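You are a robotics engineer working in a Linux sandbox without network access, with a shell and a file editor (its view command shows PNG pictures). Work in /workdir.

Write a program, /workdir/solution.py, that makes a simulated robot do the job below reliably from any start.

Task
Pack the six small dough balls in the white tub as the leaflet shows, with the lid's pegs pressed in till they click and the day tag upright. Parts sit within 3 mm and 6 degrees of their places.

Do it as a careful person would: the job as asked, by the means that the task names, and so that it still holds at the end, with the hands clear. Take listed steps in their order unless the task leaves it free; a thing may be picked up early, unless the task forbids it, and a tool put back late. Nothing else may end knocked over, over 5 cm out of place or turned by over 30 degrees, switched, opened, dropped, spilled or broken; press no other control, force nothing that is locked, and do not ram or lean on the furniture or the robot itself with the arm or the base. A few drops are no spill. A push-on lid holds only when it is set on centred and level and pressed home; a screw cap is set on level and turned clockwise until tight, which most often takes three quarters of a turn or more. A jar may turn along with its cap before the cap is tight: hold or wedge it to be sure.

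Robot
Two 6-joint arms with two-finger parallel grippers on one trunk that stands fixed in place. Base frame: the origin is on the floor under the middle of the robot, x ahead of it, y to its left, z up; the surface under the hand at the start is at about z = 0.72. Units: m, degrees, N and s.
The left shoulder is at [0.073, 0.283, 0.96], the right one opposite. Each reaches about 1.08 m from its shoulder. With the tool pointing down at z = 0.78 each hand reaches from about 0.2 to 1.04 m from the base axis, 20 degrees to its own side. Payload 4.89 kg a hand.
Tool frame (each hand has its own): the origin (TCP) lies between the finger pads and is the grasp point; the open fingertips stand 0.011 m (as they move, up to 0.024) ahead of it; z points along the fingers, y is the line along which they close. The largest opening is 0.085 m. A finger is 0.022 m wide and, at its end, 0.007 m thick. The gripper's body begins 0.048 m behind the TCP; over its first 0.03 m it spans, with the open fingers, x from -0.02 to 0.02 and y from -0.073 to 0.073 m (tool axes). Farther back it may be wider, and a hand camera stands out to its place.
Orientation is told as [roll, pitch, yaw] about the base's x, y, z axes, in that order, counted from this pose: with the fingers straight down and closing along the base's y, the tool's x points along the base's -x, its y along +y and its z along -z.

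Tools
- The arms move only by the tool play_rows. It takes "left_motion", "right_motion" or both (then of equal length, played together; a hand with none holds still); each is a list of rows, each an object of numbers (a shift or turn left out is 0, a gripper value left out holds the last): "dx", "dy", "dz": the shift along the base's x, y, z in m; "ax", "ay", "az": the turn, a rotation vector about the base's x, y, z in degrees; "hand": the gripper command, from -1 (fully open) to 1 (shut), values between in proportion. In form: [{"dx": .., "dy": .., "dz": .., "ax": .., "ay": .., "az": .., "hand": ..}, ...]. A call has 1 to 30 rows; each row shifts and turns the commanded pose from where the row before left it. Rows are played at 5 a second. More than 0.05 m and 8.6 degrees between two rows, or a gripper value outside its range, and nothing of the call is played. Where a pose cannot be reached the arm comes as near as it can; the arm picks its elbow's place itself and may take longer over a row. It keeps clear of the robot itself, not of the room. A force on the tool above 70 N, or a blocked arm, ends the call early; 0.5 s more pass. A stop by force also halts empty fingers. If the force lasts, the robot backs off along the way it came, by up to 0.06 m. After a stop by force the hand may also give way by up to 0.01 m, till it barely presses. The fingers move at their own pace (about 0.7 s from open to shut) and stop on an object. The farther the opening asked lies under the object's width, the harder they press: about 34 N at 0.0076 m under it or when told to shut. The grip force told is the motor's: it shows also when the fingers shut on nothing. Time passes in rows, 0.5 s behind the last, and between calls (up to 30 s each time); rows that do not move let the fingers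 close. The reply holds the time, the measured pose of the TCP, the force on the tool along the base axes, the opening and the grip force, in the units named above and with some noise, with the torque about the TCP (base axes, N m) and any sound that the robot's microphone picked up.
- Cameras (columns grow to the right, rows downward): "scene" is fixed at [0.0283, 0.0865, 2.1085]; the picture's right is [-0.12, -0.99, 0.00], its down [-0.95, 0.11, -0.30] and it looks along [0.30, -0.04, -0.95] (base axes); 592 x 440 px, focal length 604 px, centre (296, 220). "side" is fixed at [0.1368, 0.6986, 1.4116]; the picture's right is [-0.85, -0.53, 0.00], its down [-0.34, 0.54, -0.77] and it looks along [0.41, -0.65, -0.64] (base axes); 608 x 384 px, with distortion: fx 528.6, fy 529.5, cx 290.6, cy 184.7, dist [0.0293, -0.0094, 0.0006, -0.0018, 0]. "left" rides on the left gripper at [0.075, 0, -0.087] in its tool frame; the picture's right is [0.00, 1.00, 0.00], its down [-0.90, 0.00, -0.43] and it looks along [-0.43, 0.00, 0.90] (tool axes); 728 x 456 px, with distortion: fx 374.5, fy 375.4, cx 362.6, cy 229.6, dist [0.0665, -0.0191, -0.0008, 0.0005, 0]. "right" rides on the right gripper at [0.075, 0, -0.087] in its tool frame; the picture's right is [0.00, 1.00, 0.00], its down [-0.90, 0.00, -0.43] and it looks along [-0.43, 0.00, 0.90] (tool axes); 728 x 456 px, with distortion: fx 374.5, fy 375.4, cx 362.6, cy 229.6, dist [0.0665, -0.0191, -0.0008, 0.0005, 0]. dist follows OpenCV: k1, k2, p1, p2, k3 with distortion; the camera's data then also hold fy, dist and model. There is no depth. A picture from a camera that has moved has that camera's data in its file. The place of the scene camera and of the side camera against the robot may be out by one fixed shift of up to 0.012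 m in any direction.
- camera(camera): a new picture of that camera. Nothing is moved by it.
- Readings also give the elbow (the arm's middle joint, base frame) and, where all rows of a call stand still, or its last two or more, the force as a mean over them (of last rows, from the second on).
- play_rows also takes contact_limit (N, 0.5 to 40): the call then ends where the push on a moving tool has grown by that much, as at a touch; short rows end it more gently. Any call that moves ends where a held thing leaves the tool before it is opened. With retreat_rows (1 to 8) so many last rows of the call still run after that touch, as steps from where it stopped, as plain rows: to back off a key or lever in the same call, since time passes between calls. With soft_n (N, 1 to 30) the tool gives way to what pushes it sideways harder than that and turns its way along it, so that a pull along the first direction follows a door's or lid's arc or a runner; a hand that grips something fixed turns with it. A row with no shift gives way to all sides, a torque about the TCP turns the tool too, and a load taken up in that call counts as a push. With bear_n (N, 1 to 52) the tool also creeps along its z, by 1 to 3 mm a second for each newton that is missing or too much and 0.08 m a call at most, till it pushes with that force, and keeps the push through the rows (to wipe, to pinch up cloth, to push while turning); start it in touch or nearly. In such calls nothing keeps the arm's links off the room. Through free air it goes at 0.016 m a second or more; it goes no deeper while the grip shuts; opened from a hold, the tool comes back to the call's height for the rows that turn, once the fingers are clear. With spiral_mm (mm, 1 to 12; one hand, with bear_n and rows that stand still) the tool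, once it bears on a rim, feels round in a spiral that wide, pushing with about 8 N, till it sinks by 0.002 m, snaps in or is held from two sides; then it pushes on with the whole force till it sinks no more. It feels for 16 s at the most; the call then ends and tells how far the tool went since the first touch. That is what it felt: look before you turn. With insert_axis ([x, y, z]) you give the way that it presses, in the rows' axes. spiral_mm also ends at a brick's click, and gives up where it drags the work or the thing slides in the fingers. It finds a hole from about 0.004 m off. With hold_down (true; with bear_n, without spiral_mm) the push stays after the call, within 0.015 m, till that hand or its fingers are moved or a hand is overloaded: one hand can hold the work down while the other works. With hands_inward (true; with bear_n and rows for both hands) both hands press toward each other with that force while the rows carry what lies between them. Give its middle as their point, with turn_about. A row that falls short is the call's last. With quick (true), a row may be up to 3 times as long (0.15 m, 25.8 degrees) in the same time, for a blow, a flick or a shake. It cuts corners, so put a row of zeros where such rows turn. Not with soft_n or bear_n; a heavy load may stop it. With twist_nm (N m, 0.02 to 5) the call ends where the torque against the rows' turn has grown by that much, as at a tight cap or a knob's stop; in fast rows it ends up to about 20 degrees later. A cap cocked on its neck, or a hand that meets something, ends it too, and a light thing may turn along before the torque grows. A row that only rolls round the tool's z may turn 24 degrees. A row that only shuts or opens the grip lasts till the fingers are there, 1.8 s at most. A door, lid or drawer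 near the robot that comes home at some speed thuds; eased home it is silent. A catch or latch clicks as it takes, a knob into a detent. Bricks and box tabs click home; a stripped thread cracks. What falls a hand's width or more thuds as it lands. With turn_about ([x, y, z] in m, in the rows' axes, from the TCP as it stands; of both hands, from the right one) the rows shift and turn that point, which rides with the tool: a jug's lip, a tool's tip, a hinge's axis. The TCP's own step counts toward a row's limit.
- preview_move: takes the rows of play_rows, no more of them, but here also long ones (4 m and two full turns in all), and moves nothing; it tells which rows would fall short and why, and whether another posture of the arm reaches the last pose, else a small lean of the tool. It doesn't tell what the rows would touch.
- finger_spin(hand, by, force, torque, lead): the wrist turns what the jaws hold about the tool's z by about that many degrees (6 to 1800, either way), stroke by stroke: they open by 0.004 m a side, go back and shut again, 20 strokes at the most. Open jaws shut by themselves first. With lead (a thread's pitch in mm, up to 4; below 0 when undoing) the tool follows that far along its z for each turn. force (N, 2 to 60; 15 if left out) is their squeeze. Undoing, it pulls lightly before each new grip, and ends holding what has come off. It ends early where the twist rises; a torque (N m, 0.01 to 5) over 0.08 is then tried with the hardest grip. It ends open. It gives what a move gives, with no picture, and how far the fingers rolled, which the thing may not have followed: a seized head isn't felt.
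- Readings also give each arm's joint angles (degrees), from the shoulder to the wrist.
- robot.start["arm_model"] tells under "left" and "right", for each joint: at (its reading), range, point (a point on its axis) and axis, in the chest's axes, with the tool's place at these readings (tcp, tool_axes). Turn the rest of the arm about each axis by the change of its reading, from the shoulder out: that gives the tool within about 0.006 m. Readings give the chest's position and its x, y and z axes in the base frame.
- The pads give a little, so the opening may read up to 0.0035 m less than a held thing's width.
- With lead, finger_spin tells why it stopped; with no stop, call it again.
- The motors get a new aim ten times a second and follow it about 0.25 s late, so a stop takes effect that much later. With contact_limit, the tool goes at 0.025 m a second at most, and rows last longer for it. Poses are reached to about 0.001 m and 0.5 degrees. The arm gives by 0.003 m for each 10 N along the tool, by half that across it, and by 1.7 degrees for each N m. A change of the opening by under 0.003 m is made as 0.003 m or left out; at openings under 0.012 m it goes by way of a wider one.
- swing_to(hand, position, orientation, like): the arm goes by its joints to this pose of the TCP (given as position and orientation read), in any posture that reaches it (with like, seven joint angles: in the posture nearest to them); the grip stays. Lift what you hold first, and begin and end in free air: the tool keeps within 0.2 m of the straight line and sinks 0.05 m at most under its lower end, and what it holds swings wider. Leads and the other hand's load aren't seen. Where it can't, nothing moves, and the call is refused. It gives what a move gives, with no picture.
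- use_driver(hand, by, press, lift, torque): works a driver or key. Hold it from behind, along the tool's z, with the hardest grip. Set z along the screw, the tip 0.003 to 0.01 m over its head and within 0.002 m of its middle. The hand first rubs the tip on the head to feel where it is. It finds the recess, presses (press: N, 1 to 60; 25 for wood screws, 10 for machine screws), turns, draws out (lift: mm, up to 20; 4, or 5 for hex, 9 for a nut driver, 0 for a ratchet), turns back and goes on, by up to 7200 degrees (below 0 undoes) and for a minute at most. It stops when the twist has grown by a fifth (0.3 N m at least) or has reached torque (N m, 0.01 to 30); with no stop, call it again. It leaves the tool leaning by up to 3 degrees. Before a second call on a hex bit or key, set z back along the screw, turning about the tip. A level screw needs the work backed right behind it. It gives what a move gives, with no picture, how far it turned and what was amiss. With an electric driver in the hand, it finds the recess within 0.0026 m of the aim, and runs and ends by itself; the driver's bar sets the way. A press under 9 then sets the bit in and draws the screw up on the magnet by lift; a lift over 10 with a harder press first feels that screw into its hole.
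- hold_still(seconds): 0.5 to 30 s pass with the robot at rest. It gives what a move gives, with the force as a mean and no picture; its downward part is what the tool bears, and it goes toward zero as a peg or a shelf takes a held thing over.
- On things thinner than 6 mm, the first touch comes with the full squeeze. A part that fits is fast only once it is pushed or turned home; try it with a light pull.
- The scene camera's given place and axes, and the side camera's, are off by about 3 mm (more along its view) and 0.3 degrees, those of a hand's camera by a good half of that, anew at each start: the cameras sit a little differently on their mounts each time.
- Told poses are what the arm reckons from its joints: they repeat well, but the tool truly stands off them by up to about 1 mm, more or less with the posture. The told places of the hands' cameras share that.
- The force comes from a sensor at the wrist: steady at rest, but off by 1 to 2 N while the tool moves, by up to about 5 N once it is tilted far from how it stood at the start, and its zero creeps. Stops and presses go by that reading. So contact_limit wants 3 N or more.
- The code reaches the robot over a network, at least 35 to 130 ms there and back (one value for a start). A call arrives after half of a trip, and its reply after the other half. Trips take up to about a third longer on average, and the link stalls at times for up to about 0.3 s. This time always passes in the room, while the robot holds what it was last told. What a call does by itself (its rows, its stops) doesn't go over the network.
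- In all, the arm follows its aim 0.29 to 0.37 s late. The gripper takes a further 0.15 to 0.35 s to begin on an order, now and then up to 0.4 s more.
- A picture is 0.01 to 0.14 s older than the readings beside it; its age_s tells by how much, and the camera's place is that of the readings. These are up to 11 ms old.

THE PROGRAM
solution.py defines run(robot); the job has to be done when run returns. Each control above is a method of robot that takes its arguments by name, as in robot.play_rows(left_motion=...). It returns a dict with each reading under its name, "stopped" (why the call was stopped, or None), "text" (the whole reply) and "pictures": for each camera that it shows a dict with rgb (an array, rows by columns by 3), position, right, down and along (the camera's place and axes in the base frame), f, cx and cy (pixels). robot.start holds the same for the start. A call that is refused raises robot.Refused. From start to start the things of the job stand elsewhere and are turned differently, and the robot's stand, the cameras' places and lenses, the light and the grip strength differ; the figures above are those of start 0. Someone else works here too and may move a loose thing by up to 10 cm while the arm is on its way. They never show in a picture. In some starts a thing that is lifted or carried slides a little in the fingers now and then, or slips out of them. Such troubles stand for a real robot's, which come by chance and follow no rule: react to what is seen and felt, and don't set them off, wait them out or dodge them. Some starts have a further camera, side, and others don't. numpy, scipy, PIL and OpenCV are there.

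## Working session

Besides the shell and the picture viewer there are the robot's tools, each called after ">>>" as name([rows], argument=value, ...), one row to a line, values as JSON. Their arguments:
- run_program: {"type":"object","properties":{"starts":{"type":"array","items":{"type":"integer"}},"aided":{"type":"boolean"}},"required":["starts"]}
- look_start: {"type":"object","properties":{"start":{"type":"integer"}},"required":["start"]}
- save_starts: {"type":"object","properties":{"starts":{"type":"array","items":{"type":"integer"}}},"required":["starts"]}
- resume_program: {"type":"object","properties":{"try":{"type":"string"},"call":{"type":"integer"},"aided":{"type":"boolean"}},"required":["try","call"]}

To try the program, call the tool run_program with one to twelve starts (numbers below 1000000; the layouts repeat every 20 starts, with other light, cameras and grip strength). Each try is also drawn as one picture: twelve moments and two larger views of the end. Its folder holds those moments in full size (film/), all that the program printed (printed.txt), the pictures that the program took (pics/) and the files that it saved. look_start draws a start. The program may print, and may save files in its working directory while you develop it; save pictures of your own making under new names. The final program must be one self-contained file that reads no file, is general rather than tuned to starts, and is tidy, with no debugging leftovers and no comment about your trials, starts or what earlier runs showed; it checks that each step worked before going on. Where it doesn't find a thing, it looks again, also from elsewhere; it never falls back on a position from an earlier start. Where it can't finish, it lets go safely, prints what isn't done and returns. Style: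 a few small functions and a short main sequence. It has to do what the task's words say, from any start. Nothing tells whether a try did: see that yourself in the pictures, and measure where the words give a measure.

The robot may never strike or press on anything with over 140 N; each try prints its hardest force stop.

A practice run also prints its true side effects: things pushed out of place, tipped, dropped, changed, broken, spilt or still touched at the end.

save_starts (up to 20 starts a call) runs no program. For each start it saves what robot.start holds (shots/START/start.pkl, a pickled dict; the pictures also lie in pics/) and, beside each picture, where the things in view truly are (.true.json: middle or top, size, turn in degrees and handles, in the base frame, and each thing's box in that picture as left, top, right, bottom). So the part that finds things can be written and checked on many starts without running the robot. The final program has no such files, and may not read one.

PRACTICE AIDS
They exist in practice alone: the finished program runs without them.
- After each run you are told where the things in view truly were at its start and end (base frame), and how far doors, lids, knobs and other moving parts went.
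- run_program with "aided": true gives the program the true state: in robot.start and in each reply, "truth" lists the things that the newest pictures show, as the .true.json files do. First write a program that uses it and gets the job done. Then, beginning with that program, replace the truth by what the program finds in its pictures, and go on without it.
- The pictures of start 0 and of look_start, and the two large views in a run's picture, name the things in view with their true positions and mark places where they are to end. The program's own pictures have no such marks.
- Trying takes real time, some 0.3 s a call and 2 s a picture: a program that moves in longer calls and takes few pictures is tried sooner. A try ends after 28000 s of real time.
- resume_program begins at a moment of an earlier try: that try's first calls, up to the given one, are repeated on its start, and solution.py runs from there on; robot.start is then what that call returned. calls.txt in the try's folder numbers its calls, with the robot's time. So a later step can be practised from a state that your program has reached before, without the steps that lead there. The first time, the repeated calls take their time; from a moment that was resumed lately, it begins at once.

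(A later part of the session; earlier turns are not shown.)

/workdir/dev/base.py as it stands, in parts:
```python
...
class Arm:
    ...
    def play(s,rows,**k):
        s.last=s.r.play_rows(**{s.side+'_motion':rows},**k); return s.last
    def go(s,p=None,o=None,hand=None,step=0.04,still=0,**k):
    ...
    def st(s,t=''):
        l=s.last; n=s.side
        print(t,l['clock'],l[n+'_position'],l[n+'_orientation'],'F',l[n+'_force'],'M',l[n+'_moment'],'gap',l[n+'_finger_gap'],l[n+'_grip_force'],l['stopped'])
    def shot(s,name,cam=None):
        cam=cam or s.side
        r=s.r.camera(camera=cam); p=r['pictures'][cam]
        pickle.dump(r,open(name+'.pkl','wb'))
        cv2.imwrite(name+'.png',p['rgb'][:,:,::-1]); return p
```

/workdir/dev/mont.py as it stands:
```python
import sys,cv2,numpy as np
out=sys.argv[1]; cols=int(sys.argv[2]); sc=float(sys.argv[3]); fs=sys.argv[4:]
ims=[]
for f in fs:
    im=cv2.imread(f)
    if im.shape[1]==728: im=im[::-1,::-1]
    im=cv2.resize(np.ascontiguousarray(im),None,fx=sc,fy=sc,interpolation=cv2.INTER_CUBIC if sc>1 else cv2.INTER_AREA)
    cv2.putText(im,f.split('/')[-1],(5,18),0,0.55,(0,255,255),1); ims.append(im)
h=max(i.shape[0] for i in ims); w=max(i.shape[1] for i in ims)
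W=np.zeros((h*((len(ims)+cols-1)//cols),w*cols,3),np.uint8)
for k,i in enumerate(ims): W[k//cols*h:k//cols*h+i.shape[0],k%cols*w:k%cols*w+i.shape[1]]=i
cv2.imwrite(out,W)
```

View /workdir/pics/a.png

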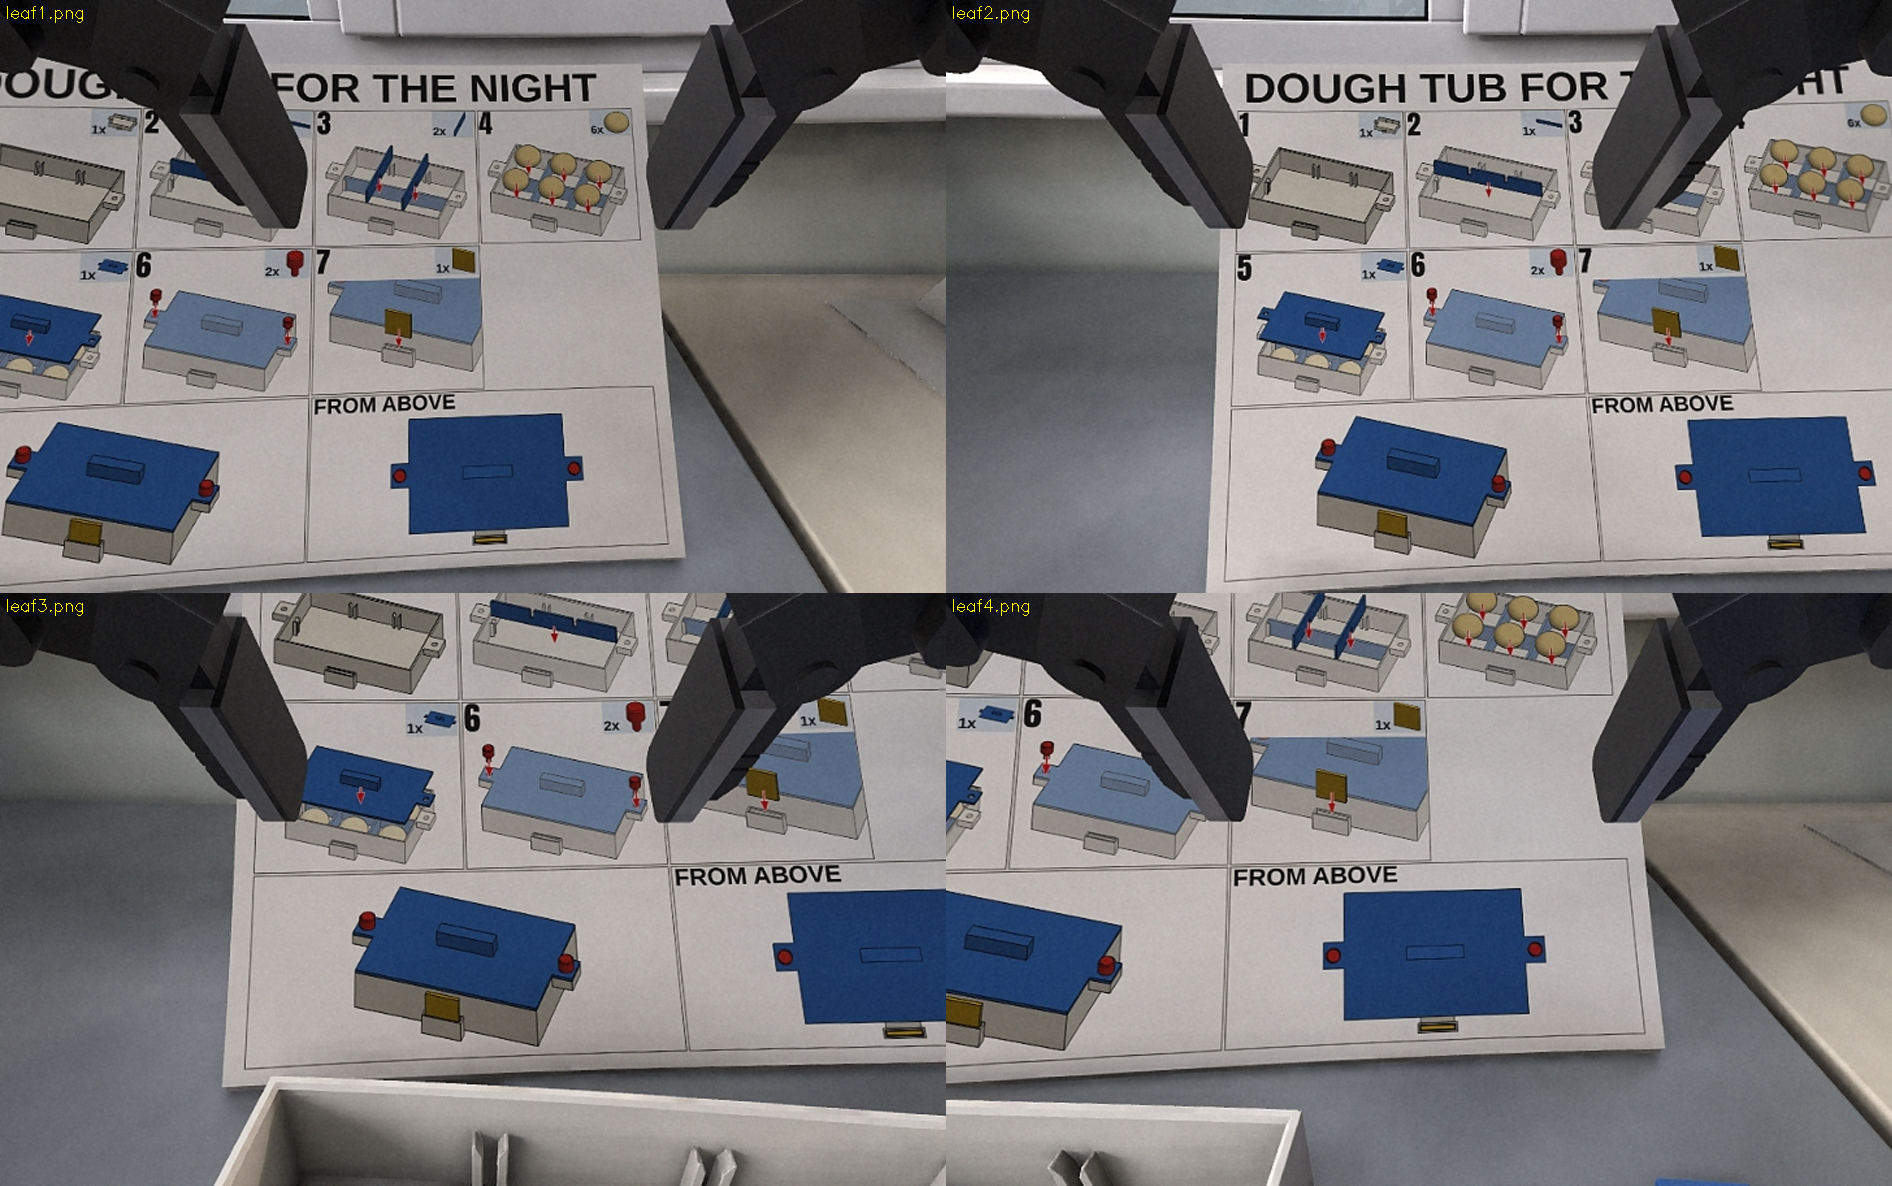

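View /workdir/pics/b.png

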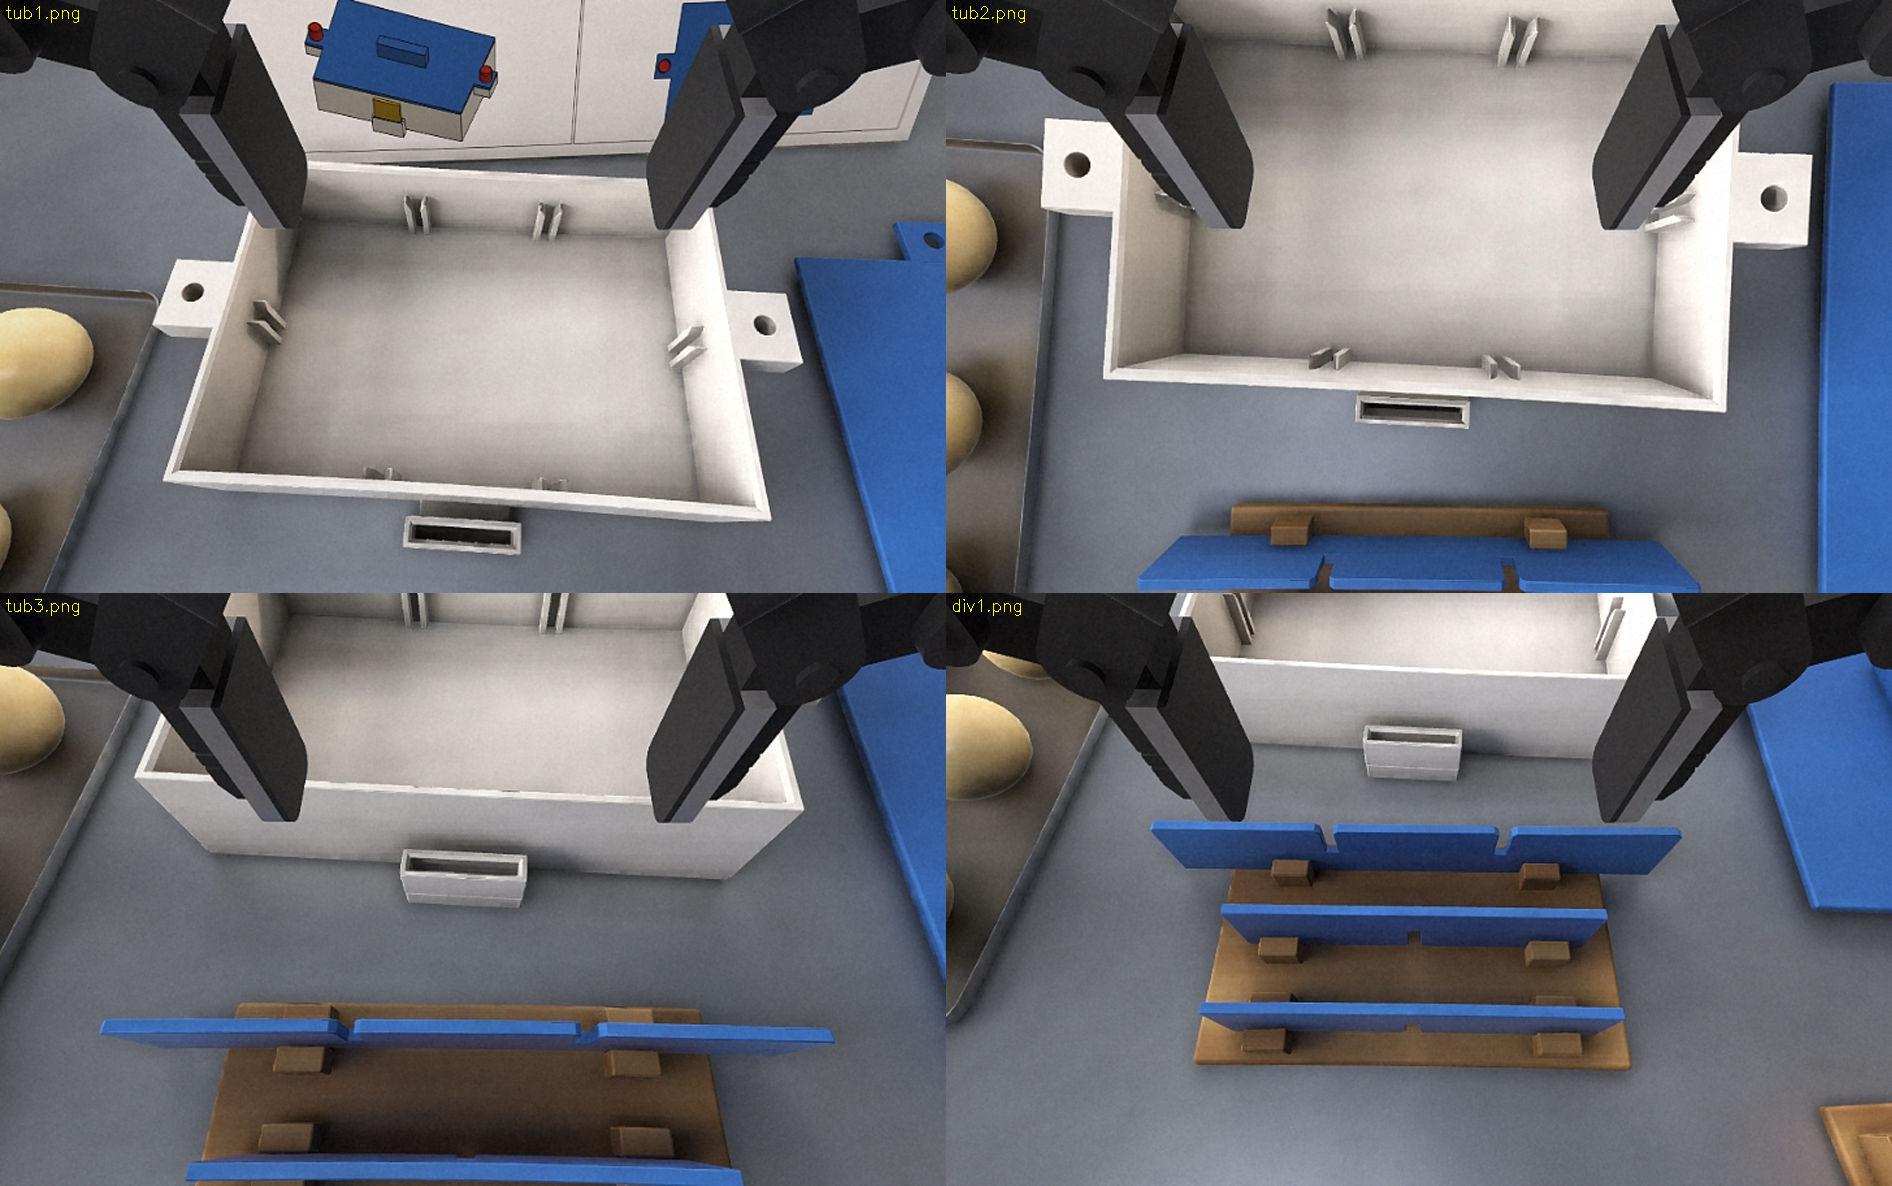

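View /workdir/pics/c.png

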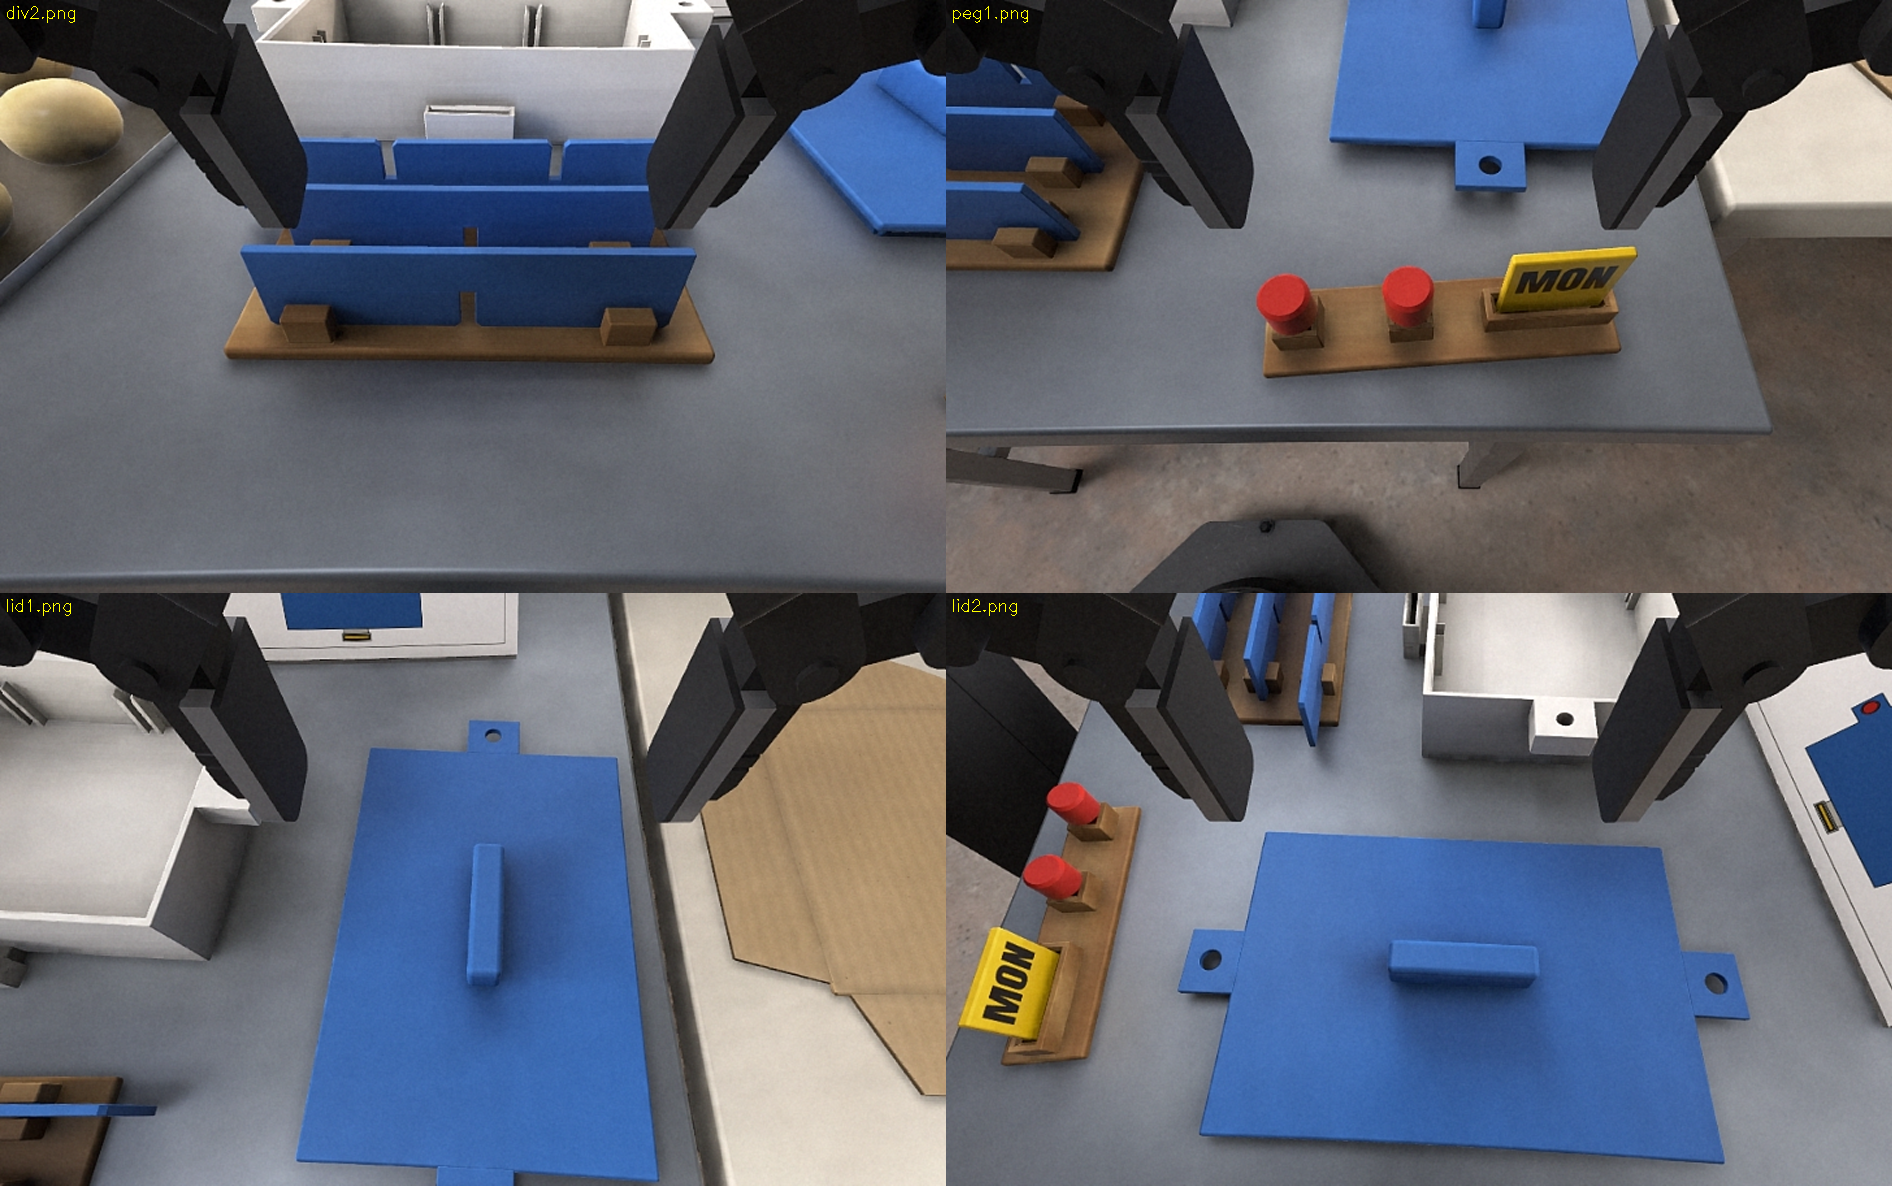

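View /workdir/runs/002_start0/film.png

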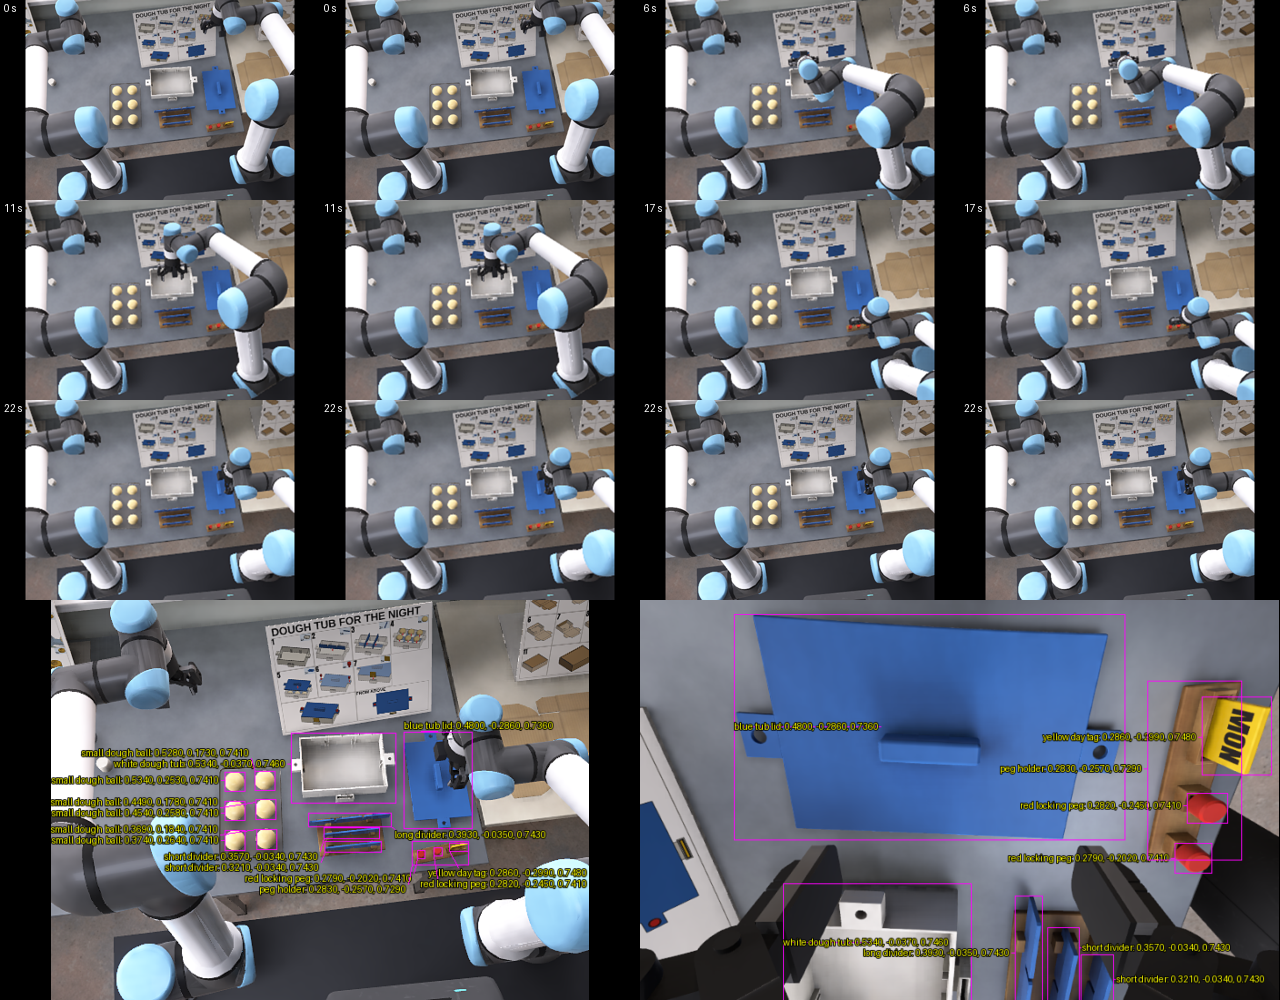

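```bash
cd /workdir; cat > dev/geo.py <<'E'
import numpy as np, cv2, pickle
def load(f):
    r=pickle.load(open(f,'rb')); return list(r['pictures'].values())[0]
def project(p,P):
    P=np.asarray(P,float); d=P-np.array(p['position'])
    z=d@np.array(p['along']); x=d@np.array(p['right'])/z; y=d@np.array(p['down'])/z
    k1,k2,p1,p2,k3=p.get('dist',np.zeros(5)); r2=x*x+y*y; g=1+k1*r2+k2*r2**2+k3*r2**3
    xd=x*g+2*p1*x*y+p2*(r2+2*x*x); yd=y*g+p1*(r2+2*y*y)+2*p2*x*y
    return np.stack([p['f']*xd+p['cx'],p.get('fy',p['f'])*yd+p['cy']],-1)
def frame(x,y,yaw):
    c,s=np.cos(np.radians(yaw)),np.sin(np.radians(yaw))
    return np.array([[c,-s,0],[s,c,0],[0,0,1]]),np.array([x,y,0])
def rect(p,fr,axis,val,a,b,ppm=8,grid=5):
    """plane view in object frame; mm"""
    A=np.arange(a[0],a[1],1/ppm); B=np.arange(b[1],b[0],-1/ppm)
    aa,bb=np.meshgrid(A,B); cc=np.full_like(aa,val)
    P={'z':np.stack([aa,bb,cc],-1),'v':np.stack([aa,cc,bb],-1),'u':np.stack([cc,aa,bb],-1)}[axis]/1000
    P=P@fr[0].T+fr[1]+[0,0,0.72]
    uv=project(p,P).astype(np.float32)-0.5
    im=cv2.remap(np.ascontiguousarray(p['rgb'][:,:,::-1]),uv[...,0],uv[...,1],cv2.INTER_CUBIC)
    o=im.copy()
    for g in range(int(np.ceil(a[0]/grid))*grid,int(a[1]),grid):
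        x=int(round((g-a[0])*ppm)); cv2.line(o,(x,0),(x,len(B)),(0,255,0) if g%(2*grid)==0 else (0,160,255),1)
        if g%(2*grid)==0: cv2.putText(im,str(g),(x+1,10),0,0.38,(0,0,255),1); cv2.putText(o,str(g),(x+1,10),0,0.38,(0,0,255),1)
    for g in range(int(np.ceil(b[0]/grid))*grid,int(b[1]),grid):
        y=int(round((b[1]-g)*ppm)); cv2.line(o,(0,y),(len(A),y),(0,255,0) if g%(2*grid)==0 else (0,160,255),1)
        if g%(2*grid)==0: cv2.putText(im,str(g),(1,y-1),0,0.38,(0,0,255),1); cv2.putText(o,str(g),(1,y-1),0,0.38,(0,0,255),1)
    return cv2.addWeighted(im,0.75,o,0.25,0)
E
python - <<'E'
import sys; sys.path.insert(0,'dev')
from geo import *
d='runs/002_start0/'
fr=frame(0.543,-0.0375,-93)
cv2.imwrite('pics/a.png',rect(load(d+'tub1.pkl'),fr,'z',52,(-145,145),(-105,85),6))
E
```

```text
(no output)
```

View /workdir/pics/a.png

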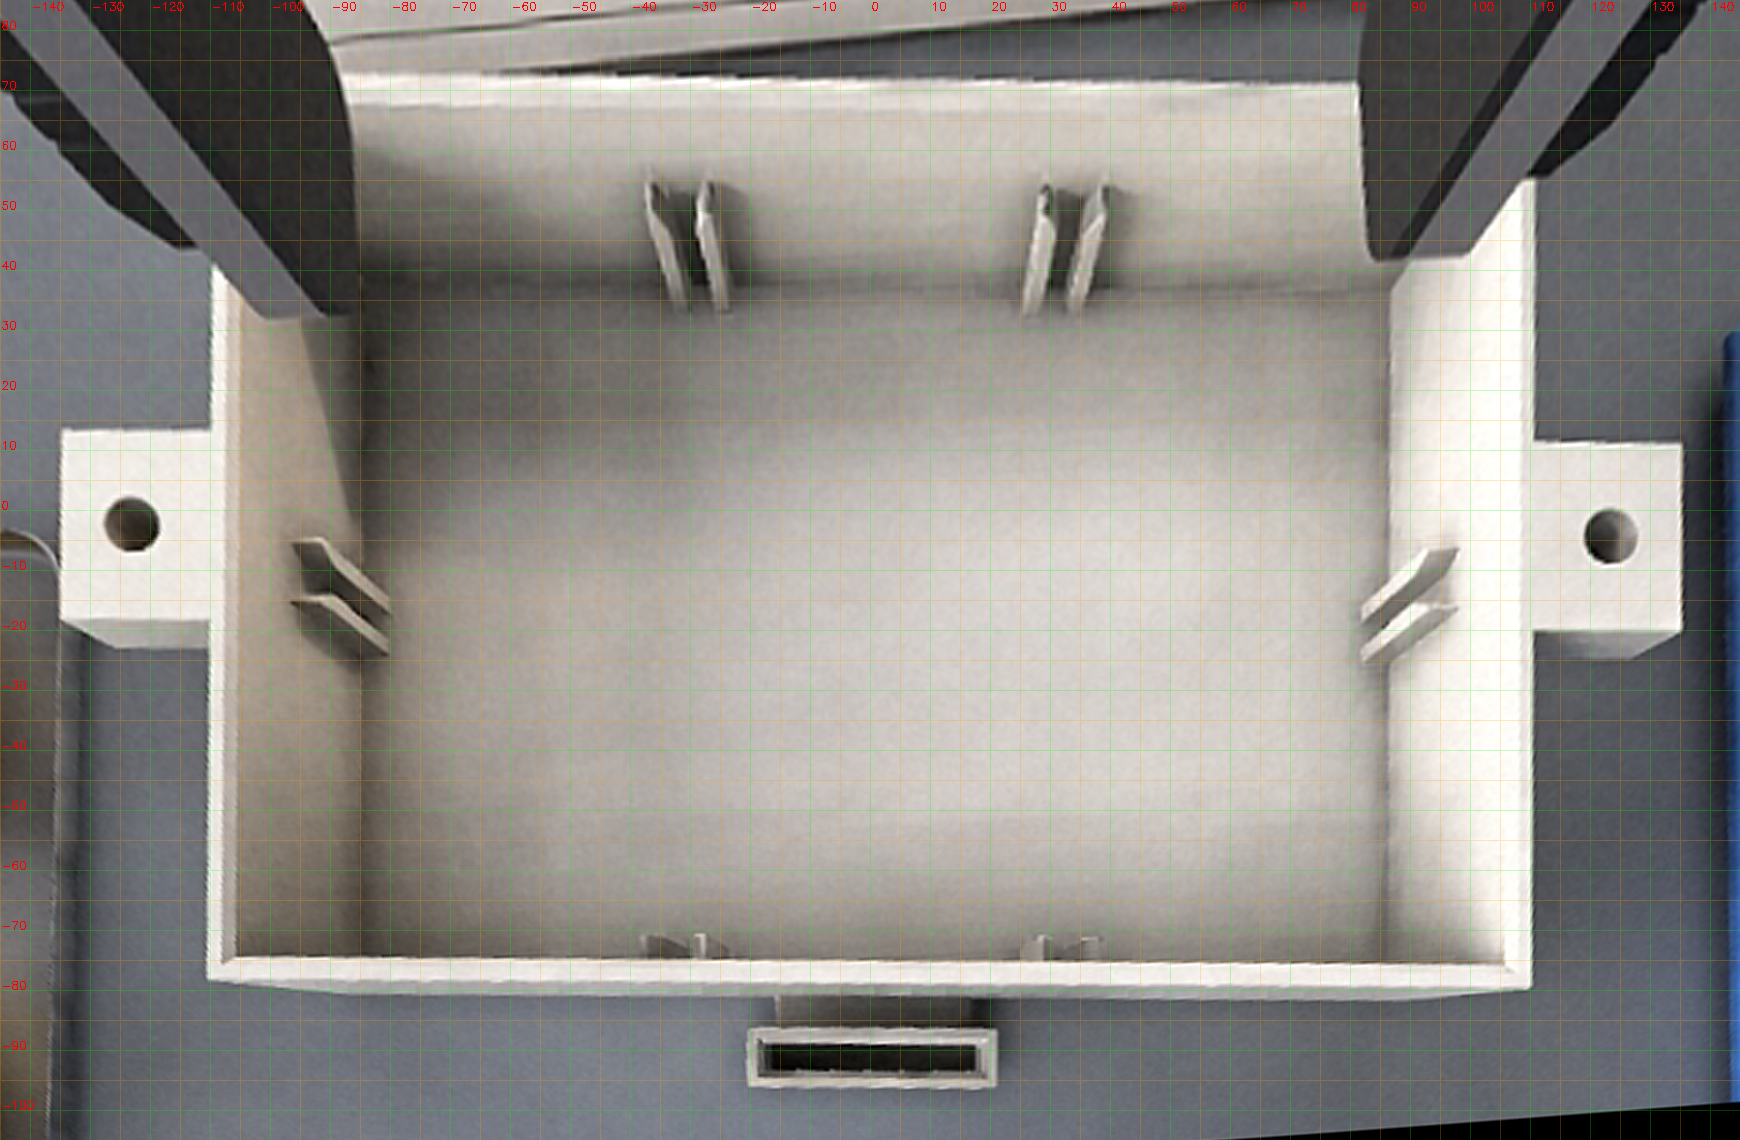

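```bash
cd /workdir; cat dev/base.py > solution.py; cat >> solution.py <<'E'
def run(robot):
    R=Arm(robot,'right'); L=Arm(robot,'left')
    def v(n,p,o):
        R.go(p,o,still=3); R.st(n); R.shot(n)
    R.go([0.55,-0.257,1.0])
    v('t0',[0.545,-0.037,0.92],[0,0,0])
    v('t1',[0.545,-0.037,0.92],[0,0,90])
    v('t2',[0.545,-0.037,0.92],[0,0,160])
    v('t3',[0.545,-0.037,0.86],[0,0,45])
    v('t4',[0.545,-0.037,0.92],[0,0,-90])
    v('t5',[0.545,-0.037,0.86],[0,0,-45])
    v('t6',[0.545,-0.037,0.86],[0,0,0])
    v('t7',[0.60,-0.005,0.78],[0,0,0])
    R.go([0.60,-0.005,0.83])
    v('t8',[0.48,-0.03,0.80],[0,0,0])
    v('t9',[0.46,-0.03,0.80],[0,-25,0])
    v('t10',[0.545,-0.14,0.80],[0,0,-90])
    v('t11',[0.545,-0.14,0.80],[0,0,0])
    v('t12',[0.545,-0.14,0.80],[0,0,90])
    v('d0',[0.36,-0.035,0.86],[0,0,90])
    v('d1',[0.36,-0.035,0.86],[0,0,0])
    v('d2',[0.36,-0.035,0.86],[0,0,-90])
    v('p0',[0.29,-0.25,0.83],[0,0,-90])
    v('p1',[0.29,-0.25,0.83],[0,0,0])
    v('p2',[0.29,-0.25,0.83],[0,0,90])
    v('l0',[0.48,-0.286,0.92],[0,0,90])
    v('l1',[0.48,-0.286,0.92],[0,0,0])
    v('l2',[0.48,-0.286,0.92],[0,0,-90])
    # lift the lid and show it to the left camera
    R.go([0.48,-0.286,0.80],[0,0,-2],hand=0); R.go([0.48,-0.286,0.752],still=2); R.st()
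    print(R.play([{'hand':1}])['text']); R.go([0.48,-0.286,0.95],still=3); R.st(); R.shot('lh')
    L.go([0.48,0.2,1.0]); L.go([0.48,-0.03,0.95],[-65,0,0]); L.st()
    L.go(None,[0,-65,-90],still=3); L.st(); L.shot('s0')
    R.go(None,[0,0,88],still=3); L.shot('s1')
    R.go([0.48,-0.286,1.02],[0,0,40],still=3); L.shot('s2')
    R.go([0.48,-0.286,0.80],[0,0,-2]); R.go([0.48,-0.286,0.752]);R.play([{'hand':0}]); R.go([0.48,-0.286,0.85])
    R.go([0.48,-0.15,0.95],[0,0,90])
    for h in [-1,-0.4,-0.2,0.2,0.6,0.8,1]:
        R.play([{'hand':h}]+[{}]*3); R.st(h); L.shot('g%d'%round(h*10+10))
    R.go(None,[0,0,0],still=3); L.shot('gs')
E
```

```text
(no output)
```

>>> run_program(starts=[0])

```text
start 0: the program ran to its end; ended at 124 s after 80 calls; force stops 0; side effects: none; picture: runs/003_start0/film.png
truly, at the start (base frame, m): white dough tub middle [0.534, -0.037, 0.746], turned -93.0 degrees; long divider middle [0.393, -0.035, 0.743], turned -91.0 degrees; short divider middle [0.357, -0.034, 0.743], turned -91.0 degrees; short divider middle [0.321, -0.034, 0.743], turned -91.0 degrees; small dough ball middle [0.374, 0.264, 0.741], turned 86.0 degrees; small dough ball middle [0.369, 0.184, 0.741], turned 136.0 degrees; small dough ball middle [0.454, 0.258, 0.741], turned -174.0 degrees; small dough ball middle [0.449, 0.178, 0.741], turned -124.0 degrees; small dough ball middle [0.534, 0.253, 0.741], turned -74.0 degrees; small dough ball middle [0.528, 0.173, 0.741], turned -24.0 degrees; blue tub lid middle [0.48, -0.286, 0.736], turned -2.0 degrees; yellow day tag middle [0.286, -0.299, 0.748], turned -86.0 degrees; red locking peg middle [0.279, -0.202, 0.741], turned 94.0 degrees; red locking peg middle [0.282, -0.245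, 0.741], turned 94.0 degrees; leaflet middle [0.783, -0.092, 0.841], turned -87.0 degrees; brown takeaway box lid flap middle [0.54, -0.437, 0.721], turned to 0.0 degrees (shut 90.0, open 0.0)
truly, at the end (base frame, m): white dough tub middle [0.534, -0.037, 0.746], turned -93.0 degrees; long divider middle [0.393, -0.035, 0.743], turned -91.0 degrees; short divider middle [0.357, -0.034, 0.743], turned -91.0 degrees; short divider middle [0.321, -0.034, 0.743], turned -91.0 degrees; small dough ball middle [0.374, 0.264, 0.741], turned 86.0 degrees; small dough ball middle [0.369, 0.184, 0.741], turned 136.0 degrees; small dough ball middle [0.454, 0.258, 0.741], turned -174.0 degrees; small dough ball middle [0.449, 0.178, 0.741], turned -124.0 degrees; small dough ball middle [0.534, 0.253, 0.741], turned -74.0 degrees; small dough ball middle [0.528, 0.173, 0.741], turned -24.0 degrees; blue tub lid middle [0.483, -0.287, 0.736], turned -2.0 degrees; yellow day tag middle [0.286, -0.299, 0.748], turned -86.0 degrees; red locking peg middle [0.279, -0.202, 0.741], turned 94.0 degrees; red locking peg middle [0.282, -0.245, 0.741], turned 94.0 degrees; divider rack middle [0.357, -0.034, 0.729], turned -91.0 degrees; peg holder middle [0.283, -0.257, 0.729], turned -86.0 degrees
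truly, parts that move: brown takeaway box lid flap turns from 90 (shut) to 0 (open) degrees: 0 at the start, 0 to 0 on the way, 0 at the end
9] F [-0.7, 0.0, 0.1] M [0.01, -0.09, 0.02] gap 0.0853 0.1 None
l0 66.4 [0.4807, -0.2862, 0.9201] [0.0, -0.4, 90.4] F [-0.9, -0.3, 0.1] M [0.04, -0.12, 0.01] gap 0.0853 0.1 None
l1 70.1 [0.4789, -0.2865, 0.9205] [-0.1, 0.1, -0.2] F [-0.4, -0.3, -0.1] M [0.04, -0.05, 0.01] gap 0.0853 0.0 None
l2 73.9 [0.4796, -0.2867, 0.9206] [-0.2, 0.1, -89.7] F [-0.5, 0.1, 0.1] M [-0.02, -0.08, 0.01] gap 0.0853 0.0 None
 78.3 [0.4793, -0.2862, 0.7529] [0.0, 0.1, -2.1] F [-0.6, 0.5, 1.4] M [-0.01, -0.11, 0.03] gap 0.0432 0.0 None
clock: 80.1
left_position: [0.6684, 0.3452, 1.0025]
left_orientation: [0.0, 0.0, 0.0]
left_force: [0.5, 0.2, 0.5]
left_mean force: [0.32, 0.23, 0.38]
left_moment: [-0.03, 0.05, 0.0]
left_finger_gap: 0.0853
left_grip_force: 0.0
left_joint angles: [-5.6, 17.2, 0.0, 90.9, 108.1, 90.0, -5.6]
left_elbow: [0.1858, 0.4251, 1.3662]
right_position: [0.4791, -0.2861, 0.755]
right_orientation: [0.0, 0.0, -2.1]
right_force: [-2.9, 0.0, 9.2]
right_mean force: [-2.14, 0.21, 6.82]
right_moment: [0.06, -0.03, -0.01]
right_finger_gap: 0.016
right_grip_force: 33.2
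right_joint angles: [0.0, 21.9, 0.0, 133.9, 155.7, 90.0, 2.1]
right_elbow: [0.2179, -0.4129, 1.354]
right joints allow a turn about the tool's z of: [170.0, -170.0]
chest position: [-0.0002, 0.0, 0.96]
chest axes: [[1.0, 0.0, 0.0002], [0.0, 1.0, -0.0001], [-0.0002, 0.0001, 1.0]]
 82.4 [0.4808, -0.2863, 0.9474] [0.0, 0.0, -2.1] F [-0.7, -0.2, -1.8] M [0.03, -0.11, -0.01] gap 0.016 33.8 None
 86.9 [0.4802, -0.03, 0.9495] [-64.7, 0.1, -0.1] F [1.0, 0.2, -1.7] M [-0.23, 0.13, -0.13] gap 0.0853 0.0 None
 90.6 [0.4805, -0.03, 0.9495] [-0.3, -65.3, -90.0] F [1.0, 0.3, -2.5] M [-0.35, 0.11, -0.14] gap 0.0853 0.0 None
-1 108.3 [0.4797, -0.1499, 0.9497] [-0.1, 0.2, 90.1] F [-0.4, -0.4, -0.1] M [0.06, -0.07, 0.0] gap 0.0853 0.1 None
-0.4 110.5 [0.4797, -0.1499, 0.9497] [-0.1, 0.2, 90.1] F [-0.3, -0.4, -0.1] M [0.07, -0.05, 0.0] gap 0.0592 0.0 None
-0.2 112.2 [0.4797, -0.1499, 0.9497] [-0.1, 0.2, 90.1] F [-0.3, -0.4, -0.1] M [0.07, -0.06, 0.0] gap 0.0512 0.1 None
0.2 114.2 [0.4797, -0.1499, 0.9497] [-0.1, 0.2, 90.1] F [-0.2, -0.3, -0.3] M [0.06, -0.03, 0.0] gap 0.0345 0.0 None
0.6 116.3 [0.4797, -0.1499, 0.9497] [-0.1, 0.2, 90.1] F [-0.3, -0.4, -0.1] M [0.06, -0.05, 0.01] gap 0.0173 0.0 None
0.8 118.1 [0.4797, -0.1499, 0.9497] [-0.1, 0.2, 90.1] F [-0.3, -0.6, -0.1] M [0.09, -0.05, 0.01] gap 0.0088 0.0 None
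1 120.0 [0.4797, -0.1499, 0.9497] [-0.1, 0.2, 90.1] F [-0.5, -0.4, -0.1] M [0.06, -0.07, 0.0] gap 0.0 27.3 None
```

```bash
cd /workdir; d=runs/003_start0; python dev/mont.py pics/a.png 3 0.85 $d/s?.png $d/lh.png $d/g{0,6,8,16,20,s}.png $d/t7.png $d/t9.png
```

```text
(no output)
```

View /workdir/pics/a.png

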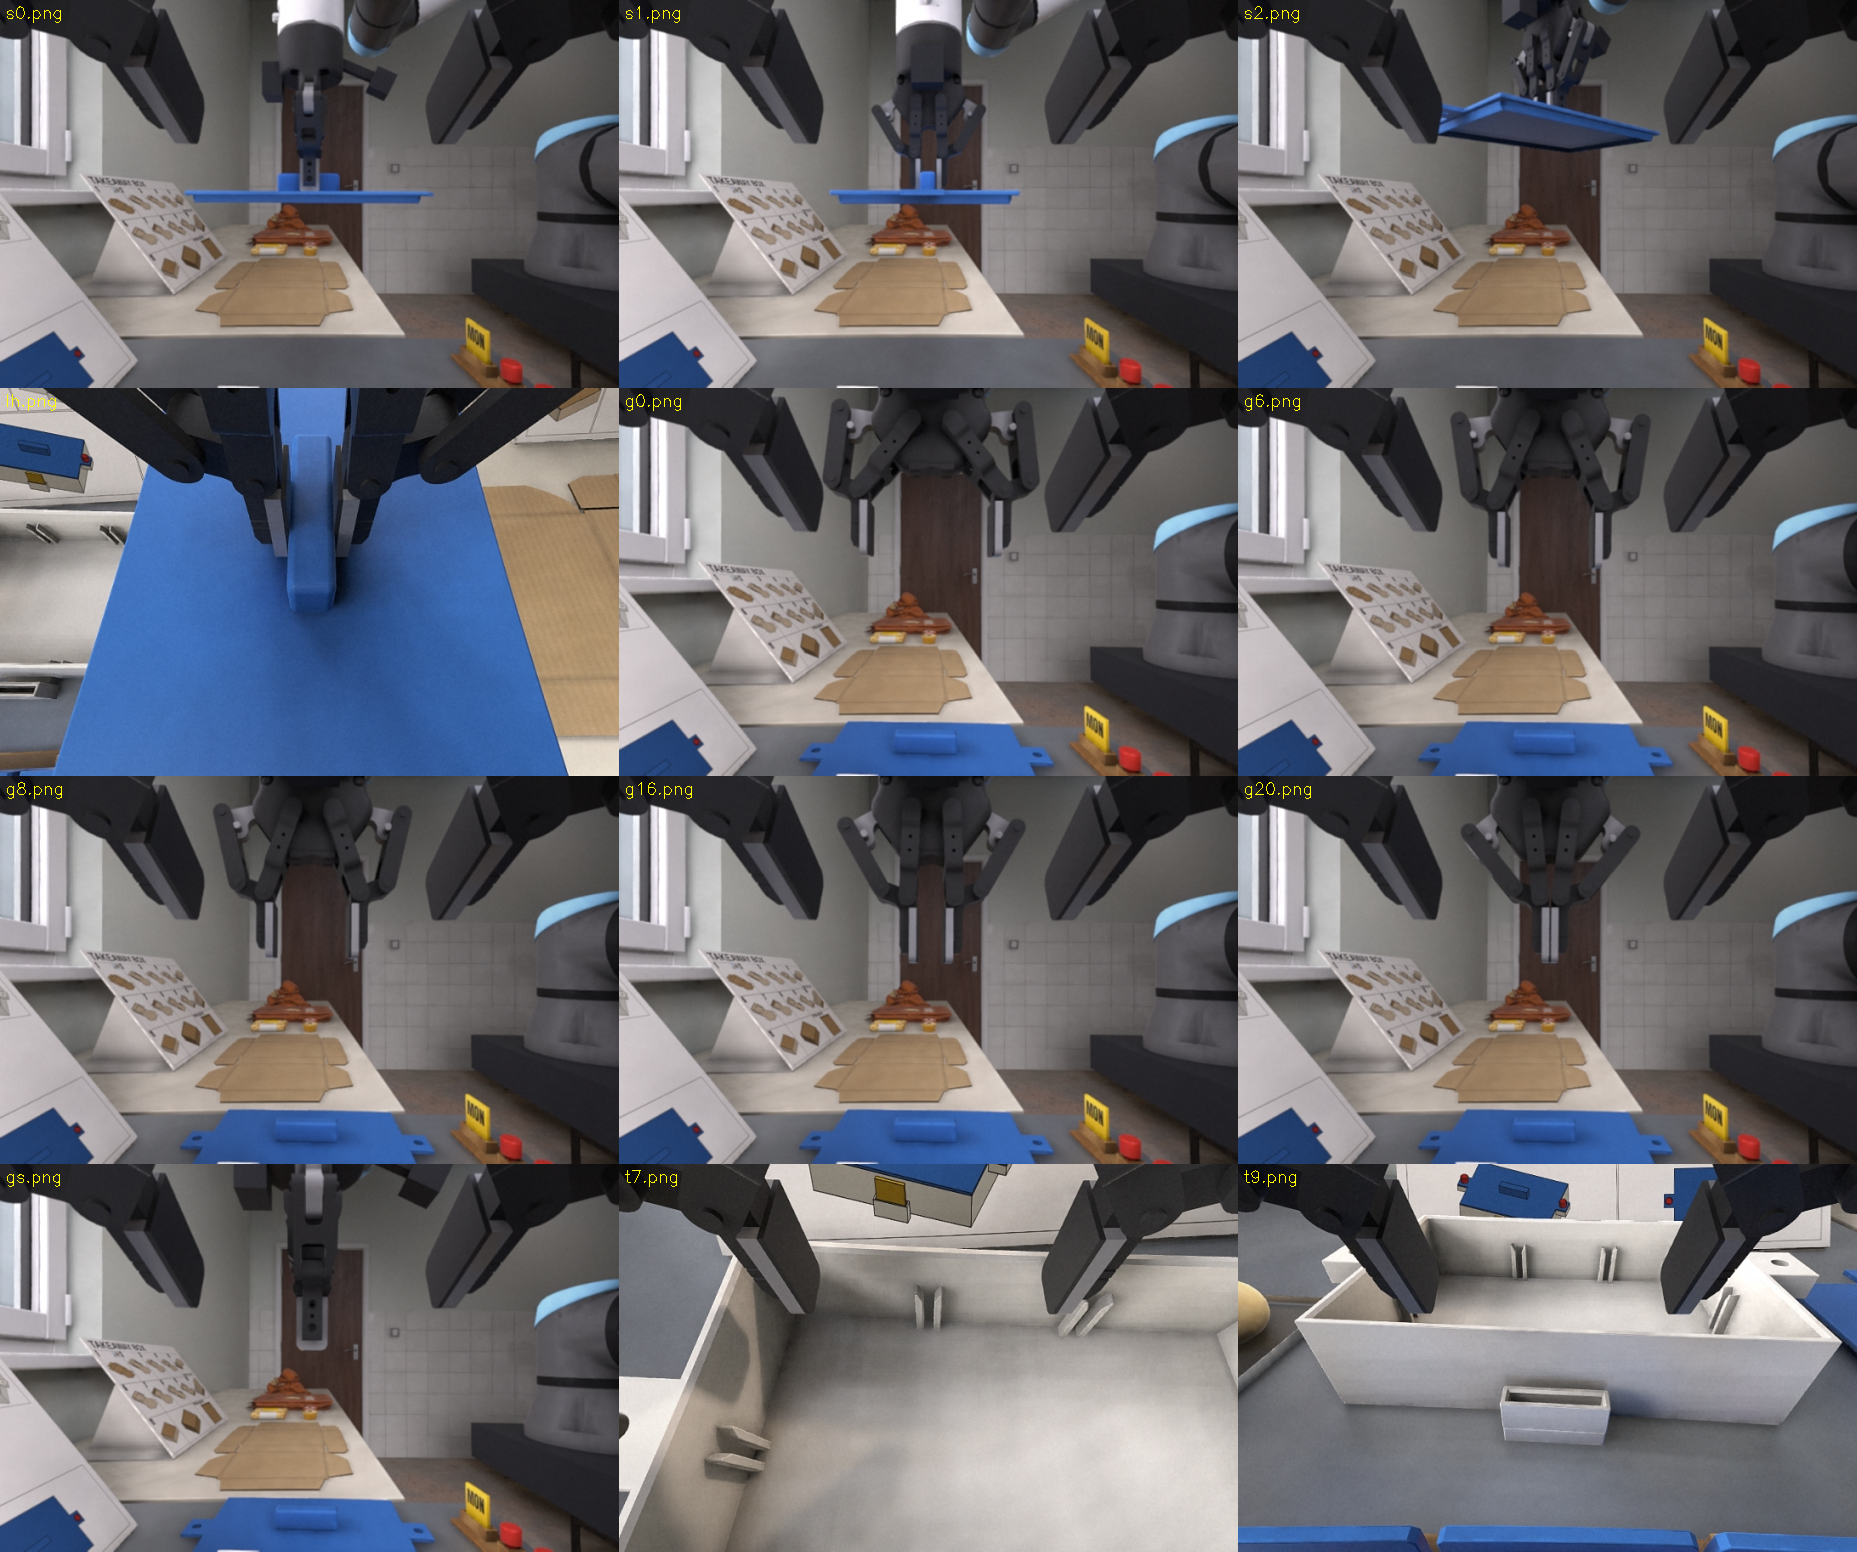

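```bash
cd /workdir; python - <<'E'
import sys; sys.path.insert(0,'dev')
from geo import *
d='runs/003_start0/'
fr=frame(0.4797,-0.1499,0); fr=(fr[0],fr[1]+[0,0,0.9497-0.72])
ims=[]
for n in ['g6','g16']:
    p=load(d+n+'.pkl'); p['rgb']=(255*(p['rgb']/255)**0.55).astype(np.uint8)
    ims.append(rect(p,fr,'v',8,(-75,75),(-35,70),6))
fr=frame(0.4808,-0.2863,-2); fr=(fr[0],fr[1]+[0,0,0.9474-0.755])
a=rect(load(d+'s0.pkl'),fr,'v',74,(-150,150),(-10,40),6)
fr=frame(0.4808,-0.2863,88); fr=(fr[0],fr[1]+[0,0,0.9474-0.755])
b=rect(load(d+'s1.pkl'),fr,'u',109,(-150,150),(-10,40),6)
cv2.imwrite('pics/a.png',np.vstack([np.hstack(ims),a,b]))
E
```

```text
(no output)
```

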